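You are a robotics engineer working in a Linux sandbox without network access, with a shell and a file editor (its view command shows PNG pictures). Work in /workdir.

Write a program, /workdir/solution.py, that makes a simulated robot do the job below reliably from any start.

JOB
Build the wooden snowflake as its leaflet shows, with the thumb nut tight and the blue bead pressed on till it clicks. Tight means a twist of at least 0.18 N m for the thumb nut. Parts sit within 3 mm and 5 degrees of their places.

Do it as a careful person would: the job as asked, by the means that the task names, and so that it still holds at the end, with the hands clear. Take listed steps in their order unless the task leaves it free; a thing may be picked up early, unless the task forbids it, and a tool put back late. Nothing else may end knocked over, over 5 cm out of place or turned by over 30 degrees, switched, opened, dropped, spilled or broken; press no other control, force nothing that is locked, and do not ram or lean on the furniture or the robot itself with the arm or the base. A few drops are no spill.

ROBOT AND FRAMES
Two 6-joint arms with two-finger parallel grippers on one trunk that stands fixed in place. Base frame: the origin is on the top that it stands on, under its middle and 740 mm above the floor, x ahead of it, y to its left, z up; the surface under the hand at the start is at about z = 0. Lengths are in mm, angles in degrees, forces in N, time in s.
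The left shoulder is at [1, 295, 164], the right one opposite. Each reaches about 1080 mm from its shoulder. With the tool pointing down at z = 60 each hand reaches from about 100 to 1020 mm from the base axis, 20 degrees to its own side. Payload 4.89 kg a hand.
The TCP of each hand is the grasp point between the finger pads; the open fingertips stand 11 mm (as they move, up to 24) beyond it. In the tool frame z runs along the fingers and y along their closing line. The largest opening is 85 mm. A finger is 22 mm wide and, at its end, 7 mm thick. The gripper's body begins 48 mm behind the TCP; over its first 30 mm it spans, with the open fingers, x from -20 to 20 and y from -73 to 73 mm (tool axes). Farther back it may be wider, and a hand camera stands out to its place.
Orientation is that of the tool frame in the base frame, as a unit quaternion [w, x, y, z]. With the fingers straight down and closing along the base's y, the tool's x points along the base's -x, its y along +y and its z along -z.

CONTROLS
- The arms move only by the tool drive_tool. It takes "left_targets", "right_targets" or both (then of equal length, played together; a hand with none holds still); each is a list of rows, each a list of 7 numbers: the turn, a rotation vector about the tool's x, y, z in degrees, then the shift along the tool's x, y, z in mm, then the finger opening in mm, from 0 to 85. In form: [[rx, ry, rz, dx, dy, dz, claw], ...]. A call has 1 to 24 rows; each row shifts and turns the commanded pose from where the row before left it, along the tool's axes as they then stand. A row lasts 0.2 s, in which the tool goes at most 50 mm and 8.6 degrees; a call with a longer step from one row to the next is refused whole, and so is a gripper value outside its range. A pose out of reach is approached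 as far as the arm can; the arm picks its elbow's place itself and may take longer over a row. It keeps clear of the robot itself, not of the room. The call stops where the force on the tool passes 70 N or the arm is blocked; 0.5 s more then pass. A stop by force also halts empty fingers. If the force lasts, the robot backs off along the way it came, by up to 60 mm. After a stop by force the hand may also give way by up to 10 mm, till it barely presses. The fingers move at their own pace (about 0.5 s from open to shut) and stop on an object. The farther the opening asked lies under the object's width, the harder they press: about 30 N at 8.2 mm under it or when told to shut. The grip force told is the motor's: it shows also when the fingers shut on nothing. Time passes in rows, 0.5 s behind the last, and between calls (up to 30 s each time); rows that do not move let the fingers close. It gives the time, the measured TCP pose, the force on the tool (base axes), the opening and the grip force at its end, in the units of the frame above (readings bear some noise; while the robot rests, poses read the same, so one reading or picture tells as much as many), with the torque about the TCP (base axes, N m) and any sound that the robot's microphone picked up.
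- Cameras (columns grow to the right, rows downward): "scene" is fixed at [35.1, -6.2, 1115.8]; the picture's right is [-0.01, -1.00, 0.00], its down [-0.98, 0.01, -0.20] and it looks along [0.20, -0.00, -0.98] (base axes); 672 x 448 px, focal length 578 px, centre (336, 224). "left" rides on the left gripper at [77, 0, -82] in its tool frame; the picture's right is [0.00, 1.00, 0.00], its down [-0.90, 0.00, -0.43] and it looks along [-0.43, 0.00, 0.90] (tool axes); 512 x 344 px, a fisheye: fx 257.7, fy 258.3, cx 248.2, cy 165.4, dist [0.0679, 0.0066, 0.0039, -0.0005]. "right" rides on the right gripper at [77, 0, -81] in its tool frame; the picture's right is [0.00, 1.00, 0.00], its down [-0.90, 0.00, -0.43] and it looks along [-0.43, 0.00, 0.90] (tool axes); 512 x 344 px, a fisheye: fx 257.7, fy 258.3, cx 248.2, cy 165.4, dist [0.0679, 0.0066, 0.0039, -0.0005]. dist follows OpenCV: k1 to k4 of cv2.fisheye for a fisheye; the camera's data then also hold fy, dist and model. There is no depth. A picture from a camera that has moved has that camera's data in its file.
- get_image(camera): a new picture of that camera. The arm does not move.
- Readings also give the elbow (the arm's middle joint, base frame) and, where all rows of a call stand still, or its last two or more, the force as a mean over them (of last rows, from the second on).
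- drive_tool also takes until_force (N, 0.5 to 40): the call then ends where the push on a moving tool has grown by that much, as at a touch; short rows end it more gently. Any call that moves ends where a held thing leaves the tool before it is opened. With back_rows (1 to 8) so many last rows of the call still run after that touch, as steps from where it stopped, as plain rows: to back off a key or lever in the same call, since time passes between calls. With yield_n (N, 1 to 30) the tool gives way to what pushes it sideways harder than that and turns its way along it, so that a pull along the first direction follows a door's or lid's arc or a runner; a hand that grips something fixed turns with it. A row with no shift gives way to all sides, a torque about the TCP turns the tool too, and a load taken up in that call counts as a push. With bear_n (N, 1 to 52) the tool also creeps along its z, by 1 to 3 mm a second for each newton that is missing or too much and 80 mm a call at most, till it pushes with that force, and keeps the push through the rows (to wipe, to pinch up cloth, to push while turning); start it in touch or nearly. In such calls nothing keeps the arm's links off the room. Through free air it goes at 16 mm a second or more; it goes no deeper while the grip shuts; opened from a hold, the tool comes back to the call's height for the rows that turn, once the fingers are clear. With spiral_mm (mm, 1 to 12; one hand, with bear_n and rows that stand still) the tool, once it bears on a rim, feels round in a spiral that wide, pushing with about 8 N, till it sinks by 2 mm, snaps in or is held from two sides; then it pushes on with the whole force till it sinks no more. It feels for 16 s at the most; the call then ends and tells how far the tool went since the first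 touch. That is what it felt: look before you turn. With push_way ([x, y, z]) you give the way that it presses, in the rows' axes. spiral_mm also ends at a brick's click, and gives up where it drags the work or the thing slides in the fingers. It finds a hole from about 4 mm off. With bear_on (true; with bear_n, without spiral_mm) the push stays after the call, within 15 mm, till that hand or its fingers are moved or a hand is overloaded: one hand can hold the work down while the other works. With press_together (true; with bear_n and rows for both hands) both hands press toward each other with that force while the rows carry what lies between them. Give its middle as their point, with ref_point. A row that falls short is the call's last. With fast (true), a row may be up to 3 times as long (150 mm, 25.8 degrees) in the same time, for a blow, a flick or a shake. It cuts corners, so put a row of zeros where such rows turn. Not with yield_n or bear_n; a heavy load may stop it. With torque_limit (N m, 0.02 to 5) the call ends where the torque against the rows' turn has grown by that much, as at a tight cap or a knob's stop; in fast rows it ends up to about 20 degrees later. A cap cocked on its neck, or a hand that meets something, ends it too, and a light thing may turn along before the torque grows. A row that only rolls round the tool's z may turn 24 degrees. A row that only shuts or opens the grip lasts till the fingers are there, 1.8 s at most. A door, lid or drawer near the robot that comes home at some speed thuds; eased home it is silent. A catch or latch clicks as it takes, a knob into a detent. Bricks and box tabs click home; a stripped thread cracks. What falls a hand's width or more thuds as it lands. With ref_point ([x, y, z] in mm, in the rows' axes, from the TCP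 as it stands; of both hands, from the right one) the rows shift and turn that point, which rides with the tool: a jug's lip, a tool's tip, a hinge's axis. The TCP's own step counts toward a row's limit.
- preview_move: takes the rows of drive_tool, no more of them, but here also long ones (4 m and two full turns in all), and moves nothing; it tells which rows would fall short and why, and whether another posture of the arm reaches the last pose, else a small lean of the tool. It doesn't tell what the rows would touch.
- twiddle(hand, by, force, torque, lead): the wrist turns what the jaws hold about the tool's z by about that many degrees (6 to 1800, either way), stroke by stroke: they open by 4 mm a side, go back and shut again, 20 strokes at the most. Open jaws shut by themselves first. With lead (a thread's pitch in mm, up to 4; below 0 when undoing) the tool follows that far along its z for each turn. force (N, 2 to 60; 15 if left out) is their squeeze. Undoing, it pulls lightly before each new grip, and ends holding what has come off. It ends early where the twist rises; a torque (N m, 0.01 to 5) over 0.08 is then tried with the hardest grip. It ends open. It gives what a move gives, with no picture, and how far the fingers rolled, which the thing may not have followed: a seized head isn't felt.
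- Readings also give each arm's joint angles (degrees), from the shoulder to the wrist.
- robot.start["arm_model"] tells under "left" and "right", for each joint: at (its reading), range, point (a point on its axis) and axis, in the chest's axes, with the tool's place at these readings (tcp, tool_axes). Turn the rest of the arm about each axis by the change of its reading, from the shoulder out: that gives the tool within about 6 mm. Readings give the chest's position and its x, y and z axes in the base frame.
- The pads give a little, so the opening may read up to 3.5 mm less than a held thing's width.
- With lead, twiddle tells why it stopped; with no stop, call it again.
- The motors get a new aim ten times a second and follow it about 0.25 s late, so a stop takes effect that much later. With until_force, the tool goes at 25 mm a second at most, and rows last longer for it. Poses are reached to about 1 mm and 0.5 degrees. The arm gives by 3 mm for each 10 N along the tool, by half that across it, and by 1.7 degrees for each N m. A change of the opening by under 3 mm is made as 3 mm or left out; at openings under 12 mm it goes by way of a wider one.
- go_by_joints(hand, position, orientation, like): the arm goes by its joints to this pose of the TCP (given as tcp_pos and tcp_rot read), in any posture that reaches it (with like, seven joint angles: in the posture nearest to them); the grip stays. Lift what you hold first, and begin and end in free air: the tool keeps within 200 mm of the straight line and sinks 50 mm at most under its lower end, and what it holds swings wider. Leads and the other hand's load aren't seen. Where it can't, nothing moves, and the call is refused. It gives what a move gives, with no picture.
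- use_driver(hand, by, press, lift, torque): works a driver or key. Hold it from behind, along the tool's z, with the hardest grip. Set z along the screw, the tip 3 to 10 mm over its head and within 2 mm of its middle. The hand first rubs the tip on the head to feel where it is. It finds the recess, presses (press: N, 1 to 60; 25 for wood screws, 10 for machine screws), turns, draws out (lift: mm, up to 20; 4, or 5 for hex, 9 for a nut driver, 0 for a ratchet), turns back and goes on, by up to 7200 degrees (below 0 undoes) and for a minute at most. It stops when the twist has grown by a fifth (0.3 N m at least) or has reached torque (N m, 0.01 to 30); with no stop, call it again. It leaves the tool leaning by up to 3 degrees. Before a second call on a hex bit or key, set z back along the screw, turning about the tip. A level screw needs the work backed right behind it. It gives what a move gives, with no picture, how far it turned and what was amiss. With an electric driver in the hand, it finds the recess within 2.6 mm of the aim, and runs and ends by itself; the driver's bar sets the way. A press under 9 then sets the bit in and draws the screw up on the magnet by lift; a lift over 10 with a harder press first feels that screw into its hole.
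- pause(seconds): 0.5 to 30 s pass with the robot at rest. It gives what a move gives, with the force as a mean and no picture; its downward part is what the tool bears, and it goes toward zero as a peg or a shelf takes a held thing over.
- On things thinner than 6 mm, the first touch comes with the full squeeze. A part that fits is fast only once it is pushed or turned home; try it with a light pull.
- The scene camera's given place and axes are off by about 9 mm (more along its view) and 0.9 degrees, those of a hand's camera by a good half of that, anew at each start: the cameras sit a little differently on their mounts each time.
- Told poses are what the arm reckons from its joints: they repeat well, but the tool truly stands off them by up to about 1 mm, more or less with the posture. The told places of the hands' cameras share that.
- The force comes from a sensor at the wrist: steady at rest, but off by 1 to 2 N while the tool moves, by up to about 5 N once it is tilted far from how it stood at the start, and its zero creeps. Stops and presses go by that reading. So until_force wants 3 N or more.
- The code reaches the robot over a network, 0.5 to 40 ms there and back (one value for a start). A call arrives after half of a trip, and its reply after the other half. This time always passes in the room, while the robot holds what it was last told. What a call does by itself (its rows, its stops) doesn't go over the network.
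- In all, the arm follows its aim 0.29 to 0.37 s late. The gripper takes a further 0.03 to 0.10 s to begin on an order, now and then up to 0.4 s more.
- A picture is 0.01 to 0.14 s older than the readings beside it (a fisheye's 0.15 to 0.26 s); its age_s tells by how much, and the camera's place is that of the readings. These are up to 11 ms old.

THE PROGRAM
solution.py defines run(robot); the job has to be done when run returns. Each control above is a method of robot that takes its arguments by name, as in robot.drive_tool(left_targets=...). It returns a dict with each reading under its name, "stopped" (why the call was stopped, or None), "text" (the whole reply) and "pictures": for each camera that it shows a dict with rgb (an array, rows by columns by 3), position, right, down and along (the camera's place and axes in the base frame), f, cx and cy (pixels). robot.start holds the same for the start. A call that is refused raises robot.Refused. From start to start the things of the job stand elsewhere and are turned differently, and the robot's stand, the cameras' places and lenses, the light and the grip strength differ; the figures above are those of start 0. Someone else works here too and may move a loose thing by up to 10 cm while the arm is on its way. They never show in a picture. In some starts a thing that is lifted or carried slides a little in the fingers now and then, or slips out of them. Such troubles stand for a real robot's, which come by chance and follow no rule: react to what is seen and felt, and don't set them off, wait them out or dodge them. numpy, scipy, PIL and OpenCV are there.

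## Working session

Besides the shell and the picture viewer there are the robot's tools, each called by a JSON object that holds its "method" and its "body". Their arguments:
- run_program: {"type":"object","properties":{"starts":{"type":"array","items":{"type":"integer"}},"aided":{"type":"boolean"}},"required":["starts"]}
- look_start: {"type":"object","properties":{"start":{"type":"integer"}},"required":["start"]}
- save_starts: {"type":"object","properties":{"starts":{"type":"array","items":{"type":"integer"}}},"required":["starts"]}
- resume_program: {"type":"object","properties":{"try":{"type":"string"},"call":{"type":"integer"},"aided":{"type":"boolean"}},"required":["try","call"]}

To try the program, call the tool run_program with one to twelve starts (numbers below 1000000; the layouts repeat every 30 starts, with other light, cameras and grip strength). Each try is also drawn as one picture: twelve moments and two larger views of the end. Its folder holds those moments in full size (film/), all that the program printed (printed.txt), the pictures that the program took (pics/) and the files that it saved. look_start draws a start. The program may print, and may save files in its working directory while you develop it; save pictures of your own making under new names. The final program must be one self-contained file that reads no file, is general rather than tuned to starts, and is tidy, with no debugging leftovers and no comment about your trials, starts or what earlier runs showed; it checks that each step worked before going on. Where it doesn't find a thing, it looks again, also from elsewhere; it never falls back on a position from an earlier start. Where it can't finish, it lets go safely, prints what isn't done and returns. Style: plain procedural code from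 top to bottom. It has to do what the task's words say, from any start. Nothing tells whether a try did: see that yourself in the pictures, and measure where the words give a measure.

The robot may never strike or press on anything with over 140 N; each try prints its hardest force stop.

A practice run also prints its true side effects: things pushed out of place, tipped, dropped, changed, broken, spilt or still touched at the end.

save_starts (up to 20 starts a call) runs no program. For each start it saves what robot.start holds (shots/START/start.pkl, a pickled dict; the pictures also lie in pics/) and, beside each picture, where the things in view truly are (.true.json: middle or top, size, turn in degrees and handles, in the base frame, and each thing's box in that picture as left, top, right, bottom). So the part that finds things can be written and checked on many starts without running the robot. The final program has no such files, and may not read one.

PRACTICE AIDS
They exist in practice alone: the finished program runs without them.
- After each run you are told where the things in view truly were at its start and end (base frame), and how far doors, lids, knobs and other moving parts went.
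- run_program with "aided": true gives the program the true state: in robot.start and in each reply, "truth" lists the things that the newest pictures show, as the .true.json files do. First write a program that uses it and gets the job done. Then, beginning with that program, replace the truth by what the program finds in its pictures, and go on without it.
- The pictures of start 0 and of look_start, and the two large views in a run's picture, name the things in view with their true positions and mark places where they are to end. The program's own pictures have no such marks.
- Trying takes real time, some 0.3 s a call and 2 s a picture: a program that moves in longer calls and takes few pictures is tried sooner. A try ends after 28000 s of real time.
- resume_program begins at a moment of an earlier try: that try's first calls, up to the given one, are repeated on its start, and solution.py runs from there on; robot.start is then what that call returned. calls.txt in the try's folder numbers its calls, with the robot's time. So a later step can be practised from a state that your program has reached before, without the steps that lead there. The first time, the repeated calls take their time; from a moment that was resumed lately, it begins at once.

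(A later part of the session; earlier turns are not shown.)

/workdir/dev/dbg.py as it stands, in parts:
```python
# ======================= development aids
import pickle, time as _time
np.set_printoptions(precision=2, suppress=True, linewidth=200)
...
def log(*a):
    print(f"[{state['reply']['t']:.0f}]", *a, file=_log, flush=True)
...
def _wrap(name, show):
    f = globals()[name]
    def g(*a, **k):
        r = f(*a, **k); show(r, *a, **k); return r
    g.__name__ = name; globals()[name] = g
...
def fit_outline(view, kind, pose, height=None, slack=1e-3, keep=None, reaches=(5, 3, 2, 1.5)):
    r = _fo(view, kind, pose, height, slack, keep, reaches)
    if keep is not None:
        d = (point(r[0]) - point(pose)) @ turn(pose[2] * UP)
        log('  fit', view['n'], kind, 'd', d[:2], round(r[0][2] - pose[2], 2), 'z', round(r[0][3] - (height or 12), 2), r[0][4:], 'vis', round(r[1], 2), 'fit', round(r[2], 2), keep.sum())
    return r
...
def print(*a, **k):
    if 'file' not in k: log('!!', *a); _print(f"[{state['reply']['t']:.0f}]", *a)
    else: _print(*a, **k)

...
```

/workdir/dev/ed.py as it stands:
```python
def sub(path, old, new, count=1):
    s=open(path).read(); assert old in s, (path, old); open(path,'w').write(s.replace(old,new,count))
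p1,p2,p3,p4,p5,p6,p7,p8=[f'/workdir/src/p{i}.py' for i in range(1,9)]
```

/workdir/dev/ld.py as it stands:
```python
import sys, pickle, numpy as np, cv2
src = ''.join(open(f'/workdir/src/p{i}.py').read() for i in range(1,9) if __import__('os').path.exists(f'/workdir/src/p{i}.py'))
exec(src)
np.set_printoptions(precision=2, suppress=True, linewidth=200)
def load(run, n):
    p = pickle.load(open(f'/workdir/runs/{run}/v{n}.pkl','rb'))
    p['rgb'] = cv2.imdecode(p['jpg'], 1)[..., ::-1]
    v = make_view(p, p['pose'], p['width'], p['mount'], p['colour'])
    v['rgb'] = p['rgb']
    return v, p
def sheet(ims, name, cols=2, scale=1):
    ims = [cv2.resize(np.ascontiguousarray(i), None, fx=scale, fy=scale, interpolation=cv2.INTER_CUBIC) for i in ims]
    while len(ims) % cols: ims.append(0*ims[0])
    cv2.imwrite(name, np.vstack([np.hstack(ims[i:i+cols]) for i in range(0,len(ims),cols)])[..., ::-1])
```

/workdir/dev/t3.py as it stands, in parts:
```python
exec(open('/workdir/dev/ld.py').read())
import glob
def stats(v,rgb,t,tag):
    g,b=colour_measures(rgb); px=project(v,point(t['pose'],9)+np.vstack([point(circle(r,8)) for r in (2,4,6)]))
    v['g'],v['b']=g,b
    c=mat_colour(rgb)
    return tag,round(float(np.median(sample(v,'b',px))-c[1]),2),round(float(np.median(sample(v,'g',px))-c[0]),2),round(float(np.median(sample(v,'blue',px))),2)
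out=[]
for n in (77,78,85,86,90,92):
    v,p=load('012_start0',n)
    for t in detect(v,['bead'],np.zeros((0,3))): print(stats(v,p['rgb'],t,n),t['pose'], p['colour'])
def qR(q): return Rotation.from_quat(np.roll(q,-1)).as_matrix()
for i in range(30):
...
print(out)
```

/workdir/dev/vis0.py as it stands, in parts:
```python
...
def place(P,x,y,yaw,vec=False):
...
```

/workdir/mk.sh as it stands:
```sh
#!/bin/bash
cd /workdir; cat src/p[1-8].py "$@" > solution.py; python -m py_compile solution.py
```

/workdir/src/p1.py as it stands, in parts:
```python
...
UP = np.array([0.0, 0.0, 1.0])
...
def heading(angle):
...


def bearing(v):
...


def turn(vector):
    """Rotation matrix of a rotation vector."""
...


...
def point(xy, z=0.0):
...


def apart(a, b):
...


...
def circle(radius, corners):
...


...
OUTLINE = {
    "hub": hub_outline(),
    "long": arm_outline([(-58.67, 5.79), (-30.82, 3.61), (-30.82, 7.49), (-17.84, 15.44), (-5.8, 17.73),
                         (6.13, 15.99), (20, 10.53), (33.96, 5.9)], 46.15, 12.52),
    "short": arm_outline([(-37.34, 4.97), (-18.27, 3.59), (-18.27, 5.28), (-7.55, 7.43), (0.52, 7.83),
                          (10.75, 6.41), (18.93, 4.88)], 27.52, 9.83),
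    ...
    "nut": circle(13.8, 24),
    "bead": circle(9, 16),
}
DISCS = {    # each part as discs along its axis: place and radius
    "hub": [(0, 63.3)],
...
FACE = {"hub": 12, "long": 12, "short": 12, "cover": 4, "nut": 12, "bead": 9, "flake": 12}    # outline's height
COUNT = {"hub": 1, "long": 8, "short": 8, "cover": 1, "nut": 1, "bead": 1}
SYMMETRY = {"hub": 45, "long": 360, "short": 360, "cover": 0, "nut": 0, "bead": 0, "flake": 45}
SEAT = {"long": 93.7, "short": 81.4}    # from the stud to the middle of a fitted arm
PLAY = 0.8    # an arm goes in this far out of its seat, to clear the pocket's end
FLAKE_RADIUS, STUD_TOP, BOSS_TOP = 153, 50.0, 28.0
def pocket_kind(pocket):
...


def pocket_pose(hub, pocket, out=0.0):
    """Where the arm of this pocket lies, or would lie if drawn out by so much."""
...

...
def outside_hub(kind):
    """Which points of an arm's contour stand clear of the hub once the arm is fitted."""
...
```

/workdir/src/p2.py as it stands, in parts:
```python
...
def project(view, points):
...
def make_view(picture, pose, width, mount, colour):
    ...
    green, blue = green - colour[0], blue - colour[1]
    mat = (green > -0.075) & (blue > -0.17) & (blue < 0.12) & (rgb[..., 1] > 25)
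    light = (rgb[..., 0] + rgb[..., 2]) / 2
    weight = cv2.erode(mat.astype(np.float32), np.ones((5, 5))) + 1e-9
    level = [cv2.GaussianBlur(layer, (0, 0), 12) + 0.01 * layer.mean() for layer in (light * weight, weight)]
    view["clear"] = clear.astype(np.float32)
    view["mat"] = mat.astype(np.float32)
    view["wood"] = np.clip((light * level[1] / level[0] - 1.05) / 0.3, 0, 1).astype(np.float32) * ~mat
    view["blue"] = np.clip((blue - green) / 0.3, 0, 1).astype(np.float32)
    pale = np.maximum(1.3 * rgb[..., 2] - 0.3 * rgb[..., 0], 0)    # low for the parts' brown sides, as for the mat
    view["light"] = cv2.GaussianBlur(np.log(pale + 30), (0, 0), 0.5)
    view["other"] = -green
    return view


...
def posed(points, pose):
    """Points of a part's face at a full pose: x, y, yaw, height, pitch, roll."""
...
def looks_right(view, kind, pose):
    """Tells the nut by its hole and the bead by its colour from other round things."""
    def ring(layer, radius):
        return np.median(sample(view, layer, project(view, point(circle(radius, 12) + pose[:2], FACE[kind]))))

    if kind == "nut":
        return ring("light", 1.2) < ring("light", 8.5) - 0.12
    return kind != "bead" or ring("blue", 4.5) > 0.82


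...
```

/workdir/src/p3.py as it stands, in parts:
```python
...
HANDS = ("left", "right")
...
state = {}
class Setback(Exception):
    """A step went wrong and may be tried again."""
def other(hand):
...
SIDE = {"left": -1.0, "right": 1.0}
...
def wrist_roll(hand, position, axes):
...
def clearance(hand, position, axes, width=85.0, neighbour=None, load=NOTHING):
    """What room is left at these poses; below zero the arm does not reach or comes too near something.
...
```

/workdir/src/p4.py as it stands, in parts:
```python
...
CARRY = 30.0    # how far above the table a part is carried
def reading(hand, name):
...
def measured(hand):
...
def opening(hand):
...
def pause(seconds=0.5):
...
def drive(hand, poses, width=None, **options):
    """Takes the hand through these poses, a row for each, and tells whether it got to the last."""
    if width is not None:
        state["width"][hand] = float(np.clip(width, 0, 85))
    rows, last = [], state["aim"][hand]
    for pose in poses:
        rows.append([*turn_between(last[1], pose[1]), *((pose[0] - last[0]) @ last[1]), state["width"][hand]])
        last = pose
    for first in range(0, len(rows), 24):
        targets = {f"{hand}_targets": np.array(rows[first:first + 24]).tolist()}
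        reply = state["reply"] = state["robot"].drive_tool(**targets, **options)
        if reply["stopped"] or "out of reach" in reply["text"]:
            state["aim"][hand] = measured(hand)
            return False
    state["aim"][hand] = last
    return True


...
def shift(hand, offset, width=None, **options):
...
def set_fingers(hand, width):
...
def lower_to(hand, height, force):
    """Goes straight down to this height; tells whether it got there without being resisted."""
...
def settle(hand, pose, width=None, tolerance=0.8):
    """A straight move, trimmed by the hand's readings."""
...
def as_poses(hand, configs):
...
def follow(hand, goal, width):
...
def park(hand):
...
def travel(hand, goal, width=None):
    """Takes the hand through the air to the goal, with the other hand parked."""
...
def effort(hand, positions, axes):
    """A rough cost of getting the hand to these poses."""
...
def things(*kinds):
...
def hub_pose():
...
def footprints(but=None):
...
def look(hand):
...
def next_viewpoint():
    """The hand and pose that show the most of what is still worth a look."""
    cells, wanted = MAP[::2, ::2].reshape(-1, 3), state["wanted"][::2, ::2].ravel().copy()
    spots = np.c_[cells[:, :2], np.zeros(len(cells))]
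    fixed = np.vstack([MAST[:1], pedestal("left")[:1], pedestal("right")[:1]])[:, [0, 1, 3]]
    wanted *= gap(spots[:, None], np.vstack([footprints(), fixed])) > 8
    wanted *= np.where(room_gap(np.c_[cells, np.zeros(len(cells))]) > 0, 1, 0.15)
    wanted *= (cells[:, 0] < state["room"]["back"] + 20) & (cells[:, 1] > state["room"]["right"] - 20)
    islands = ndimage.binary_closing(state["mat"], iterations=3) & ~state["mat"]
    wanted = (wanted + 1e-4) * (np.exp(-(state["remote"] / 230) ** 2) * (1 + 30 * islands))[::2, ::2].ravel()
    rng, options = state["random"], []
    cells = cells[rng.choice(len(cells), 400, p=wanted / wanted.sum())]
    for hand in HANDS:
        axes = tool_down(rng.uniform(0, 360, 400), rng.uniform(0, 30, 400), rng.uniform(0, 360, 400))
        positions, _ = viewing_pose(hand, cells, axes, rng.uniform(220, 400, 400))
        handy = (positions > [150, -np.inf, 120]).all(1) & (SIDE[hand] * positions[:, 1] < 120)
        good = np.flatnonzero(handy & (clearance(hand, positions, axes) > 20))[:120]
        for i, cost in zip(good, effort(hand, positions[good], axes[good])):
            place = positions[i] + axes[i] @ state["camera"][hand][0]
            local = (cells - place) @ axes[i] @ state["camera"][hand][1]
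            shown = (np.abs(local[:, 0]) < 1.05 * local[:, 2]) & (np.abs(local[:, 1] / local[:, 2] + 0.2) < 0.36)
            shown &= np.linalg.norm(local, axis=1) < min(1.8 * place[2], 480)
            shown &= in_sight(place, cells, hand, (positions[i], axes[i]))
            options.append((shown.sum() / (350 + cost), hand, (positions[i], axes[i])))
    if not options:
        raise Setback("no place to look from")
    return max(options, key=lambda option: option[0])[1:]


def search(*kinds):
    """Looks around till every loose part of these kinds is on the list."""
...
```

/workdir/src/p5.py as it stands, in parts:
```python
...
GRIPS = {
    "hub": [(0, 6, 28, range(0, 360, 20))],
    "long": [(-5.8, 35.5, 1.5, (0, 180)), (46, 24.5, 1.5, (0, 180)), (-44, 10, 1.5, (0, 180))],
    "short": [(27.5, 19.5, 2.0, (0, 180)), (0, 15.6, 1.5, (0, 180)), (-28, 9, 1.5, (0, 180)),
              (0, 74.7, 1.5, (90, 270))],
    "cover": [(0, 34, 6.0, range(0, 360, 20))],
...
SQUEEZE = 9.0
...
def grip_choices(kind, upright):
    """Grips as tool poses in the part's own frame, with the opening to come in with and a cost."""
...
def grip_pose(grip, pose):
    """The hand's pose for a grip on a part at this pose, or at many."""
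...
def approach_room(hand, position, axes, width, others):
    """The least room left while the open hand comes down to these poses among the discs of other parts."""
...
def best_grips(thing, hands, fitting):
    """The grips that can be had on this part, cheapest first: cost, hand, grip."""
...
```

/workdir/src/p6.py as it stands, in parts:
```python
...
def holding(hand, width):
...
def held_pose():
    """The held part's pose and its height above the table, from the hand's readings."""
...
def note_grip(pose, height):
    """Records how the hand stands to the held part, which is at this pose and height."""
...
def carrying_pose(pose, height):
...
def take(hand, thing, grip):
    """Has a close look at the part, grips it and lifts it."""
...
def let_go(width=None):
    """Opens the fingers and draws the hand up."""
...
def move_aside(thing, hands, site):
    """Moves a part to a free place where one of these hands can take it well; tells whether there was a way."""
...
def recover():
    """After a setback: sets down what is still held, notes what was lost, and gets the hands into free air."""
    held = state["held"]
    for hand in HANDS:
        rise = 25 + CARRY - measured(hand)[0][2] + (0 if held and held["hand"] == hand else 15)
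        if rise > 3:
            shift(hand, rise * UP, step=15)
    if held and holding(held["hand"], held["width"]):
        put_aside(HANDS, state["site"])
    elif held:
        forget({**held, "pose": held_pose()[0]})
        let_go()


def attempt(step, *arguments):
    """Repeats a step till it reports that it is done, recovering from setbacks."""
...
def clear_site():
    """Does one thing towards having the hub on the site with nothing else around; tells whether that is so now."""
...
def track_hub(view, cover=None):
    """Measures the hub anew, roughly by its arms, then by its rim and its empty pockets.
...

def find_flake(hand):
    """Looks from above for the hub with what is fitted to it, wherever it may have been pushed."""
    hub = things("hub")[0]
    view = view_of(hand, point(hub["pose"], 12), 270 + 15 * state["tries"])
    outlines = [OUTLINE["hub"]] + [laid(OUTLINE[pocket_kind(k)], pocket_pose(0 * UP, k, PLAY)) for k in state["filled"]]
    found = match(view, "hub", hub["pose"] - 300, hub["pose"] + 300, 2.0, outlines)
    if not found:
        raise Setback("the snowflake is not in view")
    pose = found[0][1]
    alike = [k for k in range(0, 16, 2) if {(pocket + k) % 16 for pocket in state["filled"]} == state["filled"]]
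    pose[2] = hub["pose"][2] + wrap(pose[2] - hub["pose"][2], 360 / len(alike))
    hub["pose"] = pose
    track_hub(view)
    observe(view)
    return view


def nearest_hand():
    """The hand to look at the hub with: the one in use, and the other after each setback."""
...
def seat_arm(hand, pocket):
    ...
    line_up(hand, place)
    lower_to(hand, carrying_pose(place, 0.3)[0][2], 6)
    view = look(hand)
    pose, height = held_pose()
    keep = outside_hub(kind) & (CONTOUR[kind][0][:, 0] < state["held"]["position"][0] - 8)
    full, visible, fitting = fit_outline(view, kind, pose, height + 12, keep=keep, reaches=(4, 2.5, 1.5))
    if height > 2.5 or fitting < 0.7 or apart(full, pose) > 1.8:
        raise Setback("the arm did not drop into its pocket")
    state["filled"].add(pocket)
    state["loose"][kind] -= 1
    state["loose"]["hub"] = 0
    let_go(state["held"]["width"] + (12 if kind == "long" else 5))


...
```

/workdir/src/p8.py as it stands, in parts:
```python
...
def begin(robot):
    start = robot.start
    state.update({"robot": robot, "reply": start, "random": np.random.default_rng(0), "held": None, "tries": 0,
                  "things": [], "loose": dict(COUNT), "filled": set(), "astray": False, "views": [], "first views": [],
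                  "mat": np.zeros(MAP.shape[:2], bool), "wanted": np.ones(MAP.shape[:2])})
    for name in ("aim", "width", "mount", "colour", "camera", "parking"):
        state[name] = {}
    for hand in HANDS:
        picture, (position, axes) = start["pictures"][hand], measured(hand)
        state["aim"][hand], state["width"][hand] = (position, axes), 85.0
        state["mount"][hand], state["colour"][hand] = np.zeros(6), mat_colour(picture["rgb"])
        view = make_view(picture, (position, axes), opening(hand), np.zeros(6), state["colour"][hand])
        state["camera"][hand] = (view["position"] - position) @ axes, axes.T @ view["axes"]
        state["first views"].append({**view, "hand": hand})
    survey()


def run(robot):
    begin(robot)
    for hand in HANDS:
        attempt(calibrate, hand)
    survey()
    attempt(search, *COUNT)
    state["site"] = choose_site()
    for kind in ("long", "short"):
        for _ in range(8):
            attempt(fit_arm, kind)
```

```bash
cd /workdir && python - <<'EOF'
exec(open('/workdir/dev/ed.py').read())
sub(p1,'''    "bead": circle(9, 16),
}''','''    "bead": circle(9, 16),
    "hole": circle(3.3, 16)[::-1],
}''')
sub(p1,'''"bead": 0, "flake": 45}''','''"bead": 0, "hole": 0, "flake": 45}''')
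sub(p2,'''    view["blue"] = np.clip((blue - green) / 0.3, 0, 1).astype(np.float32)''','''    view["blue"] = np.clip(np.minimum((blue - green) / 0.3, (blue - 0.04) / 0.14), 0, 1).astype(np.float32)''')
sub(p2,'''ring("blue", 4.5) > 0.82''','''ring("blue", 4.5) > 0.65''')
sub(p4,'''    state["aim"][hand] = last
    return True''','''    state["aim"][hand] = measured(hand) if "bear_n" in options else last
    return True''')
sub(p6,'''    state["filled"].add(pocket)
''','''    shift(hand, -max((point(pose) - point(place)) @ heading(place[2]) + PLAY - 0.1, 0) * heading(place[2]))
    state["filled"].add(pocket)
''')
sub(p6,'''    for hand in HANDS:
        rise =''','''    for hand in HANDS:
        if not held and reading(hand, "gripper_force") > 6:
            set_fingers(hand, opening(hand) + 8)
        rise =''')
sub(p6,'''rise = 25 + CARRY - measured(hand)[0][2] + (0 if held and held["hand"] == hand else 15)
''','''rise = 25 + CARRY - measured(hand)[0][2] + (0 if held and held["hand"] == hand else 15)
        if things("hub") and apart(measured(hand)[0], hub_pose()) < 25:
            rise = 32 + STUD_TOP + 10 - measured(hand)[0][2]
''')
open(p7,'w').write('''def arm_poses():
    """Where the fitted arms lie, by their pockets, from as many views as it takes."""
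    poses, hand = {}, nearest_hand()
    for roll in (None, -90, 90, 0):
        view = find_flake(hand, roll)
        for pocket in state["filled"] - set(poses):
            kind = pocket_kind(pocket)
            full, visible, fitting = fit_outline(view, kind, pocket_pose(hub_pose(), pocket, PLAY),
                                                 keep=outside_hub(kind), reaches=(5, 4, 3, 2, 1.5))
            if visible > 0.8 and fitting > 0.8:
                poses[pocket] = full[:3]
        if len(poses) == len(state["filled"]):
            return poses
    raise Setback("an arm is not seen in its pocket")


def head_grips(kind):
    return [grip for grip in grip_choices(kind, False)
            if grip["along"] > 20 and grip["open"] < grip["width"] + 10 and abs(grip["axes"][2, 1]) < 0.1]


def straddle(hand, grip, pose):
    """Sets the open fingers down on both sides of a fitted arm's head."""
    position, axes = grip_pose(grip, pose)
    travel(hand, (position + (CARRY + 5) * UP, axes), grip["open"])
    settle(hand, (position + 16 * UP, axes))
    if not lower_to(hand, position[2], 7):
        raise Setback("the fingers came down on an arm")


def true_up():
    """Pushes home the fitted arms that have crept outwards; tells whether there were none."""
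    poses = arm_poses()
    errors = {pocket: point(pocket_pose(hub_pose(), pocket)) - point(pose) for pocket, pose in poses.items()}
    crept = [pocket for pocket, error in errors.items() if -error @ heading(poses[pocket][2]) > 1.6]
    for pocket in crept:
        options = []
        for hand, grip in itertools.product(HANDS, head_grips(pocket_kind(pocket))):
            pose = grip_pose(grip, poses[pocket])
            if approach_room(hand, *pose, grip["open"], footprints(things("hub")[0])) > 0:
                options.append((effort(hand, *pose) + grip["cost"], hand, grip))
        if not options:
            raise Setback("an arm that has crept out cannot be reached")
        _, hand, grip = min(options, key=lambda option: option[0])
        outward = heading(poses[pocket][2])
        straddle(hand, grip, poses[pocket])
        set_fingers(hand, grip["width"] - 4)
        shift(hand, (errors[pocket] @ outward) * outward)
        set_fingers(hand, grip["open"])
        shift(hand, 42 * UP)
    return not crept


# ---------------------------------------------------------------- cover, nut and bead

ABOVE_STUD = STUD_TOP + 8
TOP = {"cover": 16, "nut": 12, "bead": 18}
TIGHT = 0.29    # N m: well over what is asked, well under where the fingers slip


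def stud_poses(hand, grip):
    """The poses over the stud at which this hand can both look and set a round part on, handiest first."""
    poses = point(hub_pose()) + np.arange(0, 360, 10.0)[:, None] * UP
    positions, axes = grip_pose(grip, poses)
    room = np.minimum(clearance(hand, positions + 12 * UP, axes, 85.0),
                      clearance(hand, positions + ABOVE_STUD * UP - 45 * axes[..., 0], axes, grip["open"]))
    cost = effort(hand, positions, axes) + 15 * np.maximum(15 - room, 0)
    return poses[room > 2][np.argsort(cost[room > 2])]


def fetch(kind):
    """Does one thing towards holding this round part ready for the stud; returns the hand once it does."""
    if not clear_site():
        return None
    search(kind)
    thing = min(things(kind), key=lambda t: apart(t["pose"], hub_pose()))
    hands = [hand for hand in HANDS if len(stud_poses(hand, grip_choices(kind, True)[0]))]
    options = best_grips(thing, hands, True)
    if not options:
        if not hands or not move_aside(thing, hands, hub_pose()):
            raise Setback(f"the {kind} cannot be reached")
        return None
    _, hand, grip = options[0]
    take(hand, thing, grip)
    return hand


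def hold_over_stud(hand):
    """Checks the held round part and the hub in one picture, and brings the part to just above the stud."""
    kind = state["held"]["kind"]
    yaw = stud_poses(hand, state["held"])[0][2]
    position, axes = carrying_pose([*hub_pose()[:2], yaw], ABOVE_STUD)
    travel(hand, (position - 45 * axes[:, 0], axes))
    view = look(hand)
    pose, height = held_pose()
    if kind == "bead":
        full, _, fitting = fit_bead(view, pose, height)
    else:
        full, _, fitting = fit_outline(view, "hole", pose, height + TOP[kind], reaches=(6, 4, 2.5, 2))
    if fitting < 0.6 or apart(full, pose) > 2:
        raise Setback(f"the {kind} has shifted in the fingers")
    note_grip(np.r_[full[:2], pose[2]], height)
    shape = project(view, posed(point(OUTLINE[kind]), [*pose, height + FACE[kind], 0, 0]))
    track_hub(view, shape.astype(np.float32))
    settle(hand, carrying_pose([*hub_pose()[:2], yaw], STUD_TOP + 4), tolerance=0.6)
    if not holding(hand, state["held"]["width"]):
        raise Setback(f"the {kind} slipped out")


def sink(hand, height, force):
    """Lowers the held part to this height, or till it resists; returns the height it got to."""
    lower_to(hand, measured(hand)[0][2] - held_pose()[1] + height, force)
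    return held_pose()[1]


def thread_on(kind, rest):
    """Does one thing towards having the cover or the nut on the stud; tells whether it is there now."""
    hand = fetch(kind)
    if not hand:
        return False
    hold_over_stud(hand)
    if sink(hand, rest, 6) > STUD_TOP - 4:
        drive(hand, [state["aim"][hand]] * 3, bear_n=8, spiral_mm=4)
        if held_pose()[1] > STUD_TOP - 2 or sink(hand, rest, 6) > rest + 6:
            raise Setback(f"the {kind} does not go over the stud")
    state["loose"][kind] = 0
    let_go()
    return True


def turning_poses(hand, angles, height):
    """The hand upright over the stud, rolled clockwise by these angles from the middle of the wrist's range."""
    return as_poses(hand, np.array([[*hub_pose()[:2], height, 0, 0, 2 * SIDE[hand] * angle] for angle in angles]))


def choose_hold():
    """The hand to turn the nut and its stroke, and the pocket and grip by which the other stops the snowflake."""
    angles, options = np.arange(-150, 151, 15.0), []
    for hand, pocket, grip in itertools.product(HANDS, range(0, 16, 2), head_grips("long")):
        pose = grip_pose(grip, pocket_pose(hub_pose(), pocket, PLAY))
        room = approach_room(other(hand), *pose, grip["open"], footprints(things("hub")[0]))
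        if room > 2:
            free = np.minimum(*(clearance(hand, *turning_poses(hand, angles, z), 45.0, pose) for z in (54, 100)))
            for stroke, in ndimage.find_objects(ndimage.label(free > 5)[0]):
                worth = np.ptp(angles[stroke]) + 4 * min(room, 15) + 4 * min(np.median(free[stroke]), 50)
                worth -= grip["cost"] / 4 + state["random"].uniform(0, 60 * state["tries"])
                options.append((worth, hand, angles[stroke][[0, -1]], pocket, grip))
    options = [option for option in options if np.ptp(option[2]) >= 90]
    if not options:
        raise Setback("the hands cannot both work at the snowflake")
    return max(options, key=lambda option: option[0])[1:]


def wrist_angle(hand):
    return SIDE[hand] * wrist_roll(hand, *state["aim"][hand])


def roll_to(hand, angle, step, **options):
    """Rolls the tool on the spot to this clockwise angle of the wrist."""
    (position, axes), by = state["aim"][hand], angle - wrist_angle(hand)
    angles = np.linspace(0, by, int(abs(by) / step) + 2)[1:]
    return drive(hand, [(position, axes @ turn(a * UP)) for a in angles], **options)


def turn_nut(hand, stroke):
    """One stroke on the nut, from open fingers to open fingers; tells whether the nut is tight.

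    The fingers bear down a little, which keeps the hub from riding about and shaking its arms loose.
    """
    width, height = GRIPS["nut"][0][1], 57.5
    roll_to(hand, stroke[0], 20)
    positions, axes = turning_poses(hand, stroke[:1], height)
    settle(hand, (positions[0], axes[0]), tolerance=0.7)
    pause()
    idle = reading(hand, "moment")[2]
    set_fingers(hand, width - SQUEEZE)
    if not holding(hand, width):
        raise Setback("the fingers missed the nut")
    if not state["snug"]:
        shift(hand, -3 * UP)
        state["snug"] = not roll_to(hand, stroke[1], 10, torque_limit=0.1)
    twist = 0
    while state["snug"] and twist < TIGHT and wrist_angle(hand) < stroke[1]:
        position, axes = state["aim"][hand]
        drive(hand, [(position, axes @ turn(2.5 * UP))] * 4)
        twist = reading(hand, "moment")[2] - idle
        state["slack turns"] = 0 if twist > 0.1 else state["slack turns"] + 1
        state["snug"] = state["slack turns"] % 14 < 13
    shift(hand, (measured(hand)[0][2] - state["aim"][hand][0][2]) * UP, width + 12)
    return twist >= TIGHT


def tighten_nut():
    """Screws the nut down by a few strokes, with the other hand as a stop; tells whether it is tight."""
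    if not true_up():
        return False
    hand, stroke, pocket, grip = choose_hold()
    find_flake(other(hand))
    straddle(other(hand), grip, pocket_pose(hub_pose(), pocket, PLAY))
    (high,), (axes,) = turning_poses(hand, stroke[:1], 100)
    follow(hand, (high, axes), 60)
    track_hub(look(hand))
    settle(hand, (point(hub_pose(), 80), axes), GRIPS["nut"][0][1] + 12)
    if not lower_to(hand, 57.5, 7):
        raise Setback("the fingers came down on the nut")
    tight = any(turn_nut(hand, stroke) for _ in range(int(1300 / np.ptp(stroke))))
    shift(hand, 45 * UP)
    park(hand)
    shift(other(hand), 42 * UP)
    return tight


''')
sub(p6,'def find_flake(hand):','def find_flake(hand, roll=None):')
sub(p6,'270 + 15 * state["tries"])','270 + 15 * state["tries"], roll)')
sub(p8,'''"astray": False, ''','''"astray": False, "snug": False, "slack turns": 0,
                  ''')
sub(p8,'''            attempt(fit_arm, kind)
''','''            attempt(fit_arm, kind)
    attempt(true_up)
    attempt(thread_on, "cover", 12)
    attempt(thread_on, "nut", 32)
    attempt(tighten_nut)
    attempt(true_up)
''')
EOF
cat >> dev/dbg.py <<'EOF'
def _show(hand, tag): log('  '+tag, hand, wrist_roll(hand, *measured(hand)).round(1), opening(hand), measured(hand)[0], reading(hand, 'ft_force'), reading(hand, 'moment')[2], reading(other(hand), 'ft_force'))
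_wrap('turn_nut', lambda r, h, s: _show(h, f'stroke {r} {state["snug"]}'))
_wrap('choose_hold', lambda r: log('hold', r[0], r[1], r[2], r[3]['cost']))
_wrap('sink', lambda r, h, z, f: _show(h, f'sink {r:.1f} {held_pose()[0][:2] - hub_pose()[:2]}'))
def _radii(r):
    log('RAD', hub_pose(), ' '.join('%.1f/%.1f' % tuple(((point(r[k]) - point(pocket_pose(hub_pose(), k))) @ turn(r[k][2] * UP))[:2]) for k in sorted(r)))
_wrap('arm_poses', _radii)
_fb = fit_bead
def fit_bead(view, pose, base=0.0):
    r = _fb(view, pose, base)
    if base: log('  bead', view['n'], r[0][:2] - pose[:2], r[1:])
    return r
_dr2 = drive
def drive(hand, poses, width=None, **o):
    r = _dr2(hand, poses, width, **o)
    if state.get('snug') and len(poses) == 4 and reading(hand, 'gripper_force') > 6 and measured(hand)[0][2] > 45: _show(hand, 'step')
    return r
EOF
sed -i 's/    if keep is not None:$/    if kind == "hole": keep = np.ones(1)\n    if keep is not None and sys._getframe(1).f_code.co_name != "arm_poses":/; s/^import pickle, time as _time/import sys, pickle, time as _time/' dev/dbg.py
cat > dev/x4.py <<'EOF'

_run = run
def run(robot):
    _run(robot)
    def bead():
        hand = fetch("bead")
        if not hand: return False
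        look(hand)
        hold_over_stud(hand)
        sink(hand, 38, 5)
        look(hand)
        if int(robot.start['left_tcp_pos'][1]) % 2:
            drive(hand, [state["aim"][hand]] * 3, bear_n=45, spiral_mm=4); _show(hand, 'spiral')
        else:
            for k in range(24):
                shift(hand, -UP); _show(hand, 'down %.1f' % held_pose()[1])
                if reading(hand, 'ft_force')[2] > 45: break
            shift(hand, (measured(hand)[0][2] - state["aim"][hand][0][2]) * UP)
        look(hand)
        state["loose"]["bead"] = 0
        let_go()
        look(hand)
        set_fingers(hand, 0)
        lower_to(hand, 70, 6); _show(hand, 'top')
        drive(hand, [state["aim"][hand]] * 10, bear_n=48); _show(hand, 'pressed')
        shift(hand, 30 * UP)
    attempt(bead)
    attempt(true_up)
EOF
./mk.sh dev/dbg.py dev/x4.py; python dev/v1.py; python dev/t3.py | cut -c1-600; cat > dev/t5.py <<'EOF'
exec(open('/workdir/dev/ld.py').read())
def hp(held, pose):
    position, axes = pose
    yaw = bearing((axes @ held["axes"].T)[:, 0])
    origin = position - turn(yaw * UP) @ held["position"]
    return np.array([*origin[:2], yaw]), origin[2]
for n in (2,3,4,5,8,9,10,11,12):
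    v,p=load('015_start5',n); pose,h=hp(p['held'],p['pose'])
    full,vis,fit=fit_outline(v,'hole',pose,h+TOP[p['held']['kind']],reaches=(6,4,2.5,2))
    print(n,(point(full)-point(pose))@p['pose'][1],vis,fit)
EOF
python dev/t5.py
```

```text
(77, 0.19, -0.11, 0.99) [ 244.38 -219.51    0.  ] (np.float32(0.13799644), np.float32(0.011538506))
(78, 0.2, -0.11, 1.0) [ 245.11 -219.41    0.  ] (np.float32(0.13799644), np.float32(0.011538506))
(92, 0.2, -0.13, 1.0) [ 244.84 -219.2     0.  ] (np.float32(0.13799644), np.float32(0.011538506))
[((0, 'right'), 0.22, -0.13, 1.0), ((1, 'left'), 0.21, -0.12, 1.0), ((1, 'right'), 0.23, -0.12, 1.0), ((2, 'left'), 0.21, -0.13, 1.0), ((2, 'right'), 0.22, -0.13, 1.0), ((3, 'left'), 0.25, -0.14, 1.0), ((3, 'right'), 0.24, -0.13, 1.0), ((5, 'right'), 0.23, -0.13, 1.0), ((6, 'left'), 0.23, -0.13, 1.0), ((6, 'right'), 0.25, -0.13, 1.0), ((7, 'left'), 0.22, -0.12, 1.0), ((7, 'right'), 0.23, -0.12, 1.0), ((8, 'left'), 0.26, -0.13, 1.0), ((8, 'right'), 0.22, -0.13, 1.0), ((9, 'left'), 0.23, -0.14, 1.0), ((9, 'right'), 0.26, -0.13, 1.0), ((10, 'right'), 0.22, -0.13, 1.0), ((12, 'left'), 0.22, -0.14,
2 [-0.05  0.84 -0.  ] 1.0 1.0
3 [ 0.01  0.84 -0.  ] 1.0 1.0
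4 [ 0.09  0.99 -0.  ] 1.0 1.0
5 [ 0.2   0.73 -0.  ] 1.0 1.0
8 [ 0.08  0.85 -0.  ] 1.0 1.0
9 [ 0.79 -0.45 -0.  ] 1.0 1.0
10 [ 1.68 -0.26  0.02] 1.0 1.0
11 [ 1.5  -0.41  0.01] 1.0 1.0
12 [ 1.54 -0.46  0.01] 1.0 1.0Traceback (most recent call last):
  File "/workdir/dev/v1.py", line 16, in <module>
    th=detect(v,list(OUTLINE),np.zeros((0,3)))
  File "<string>", line 391, in detect
  File "<string>", line 269, in match
KeyError: 'hole'
```

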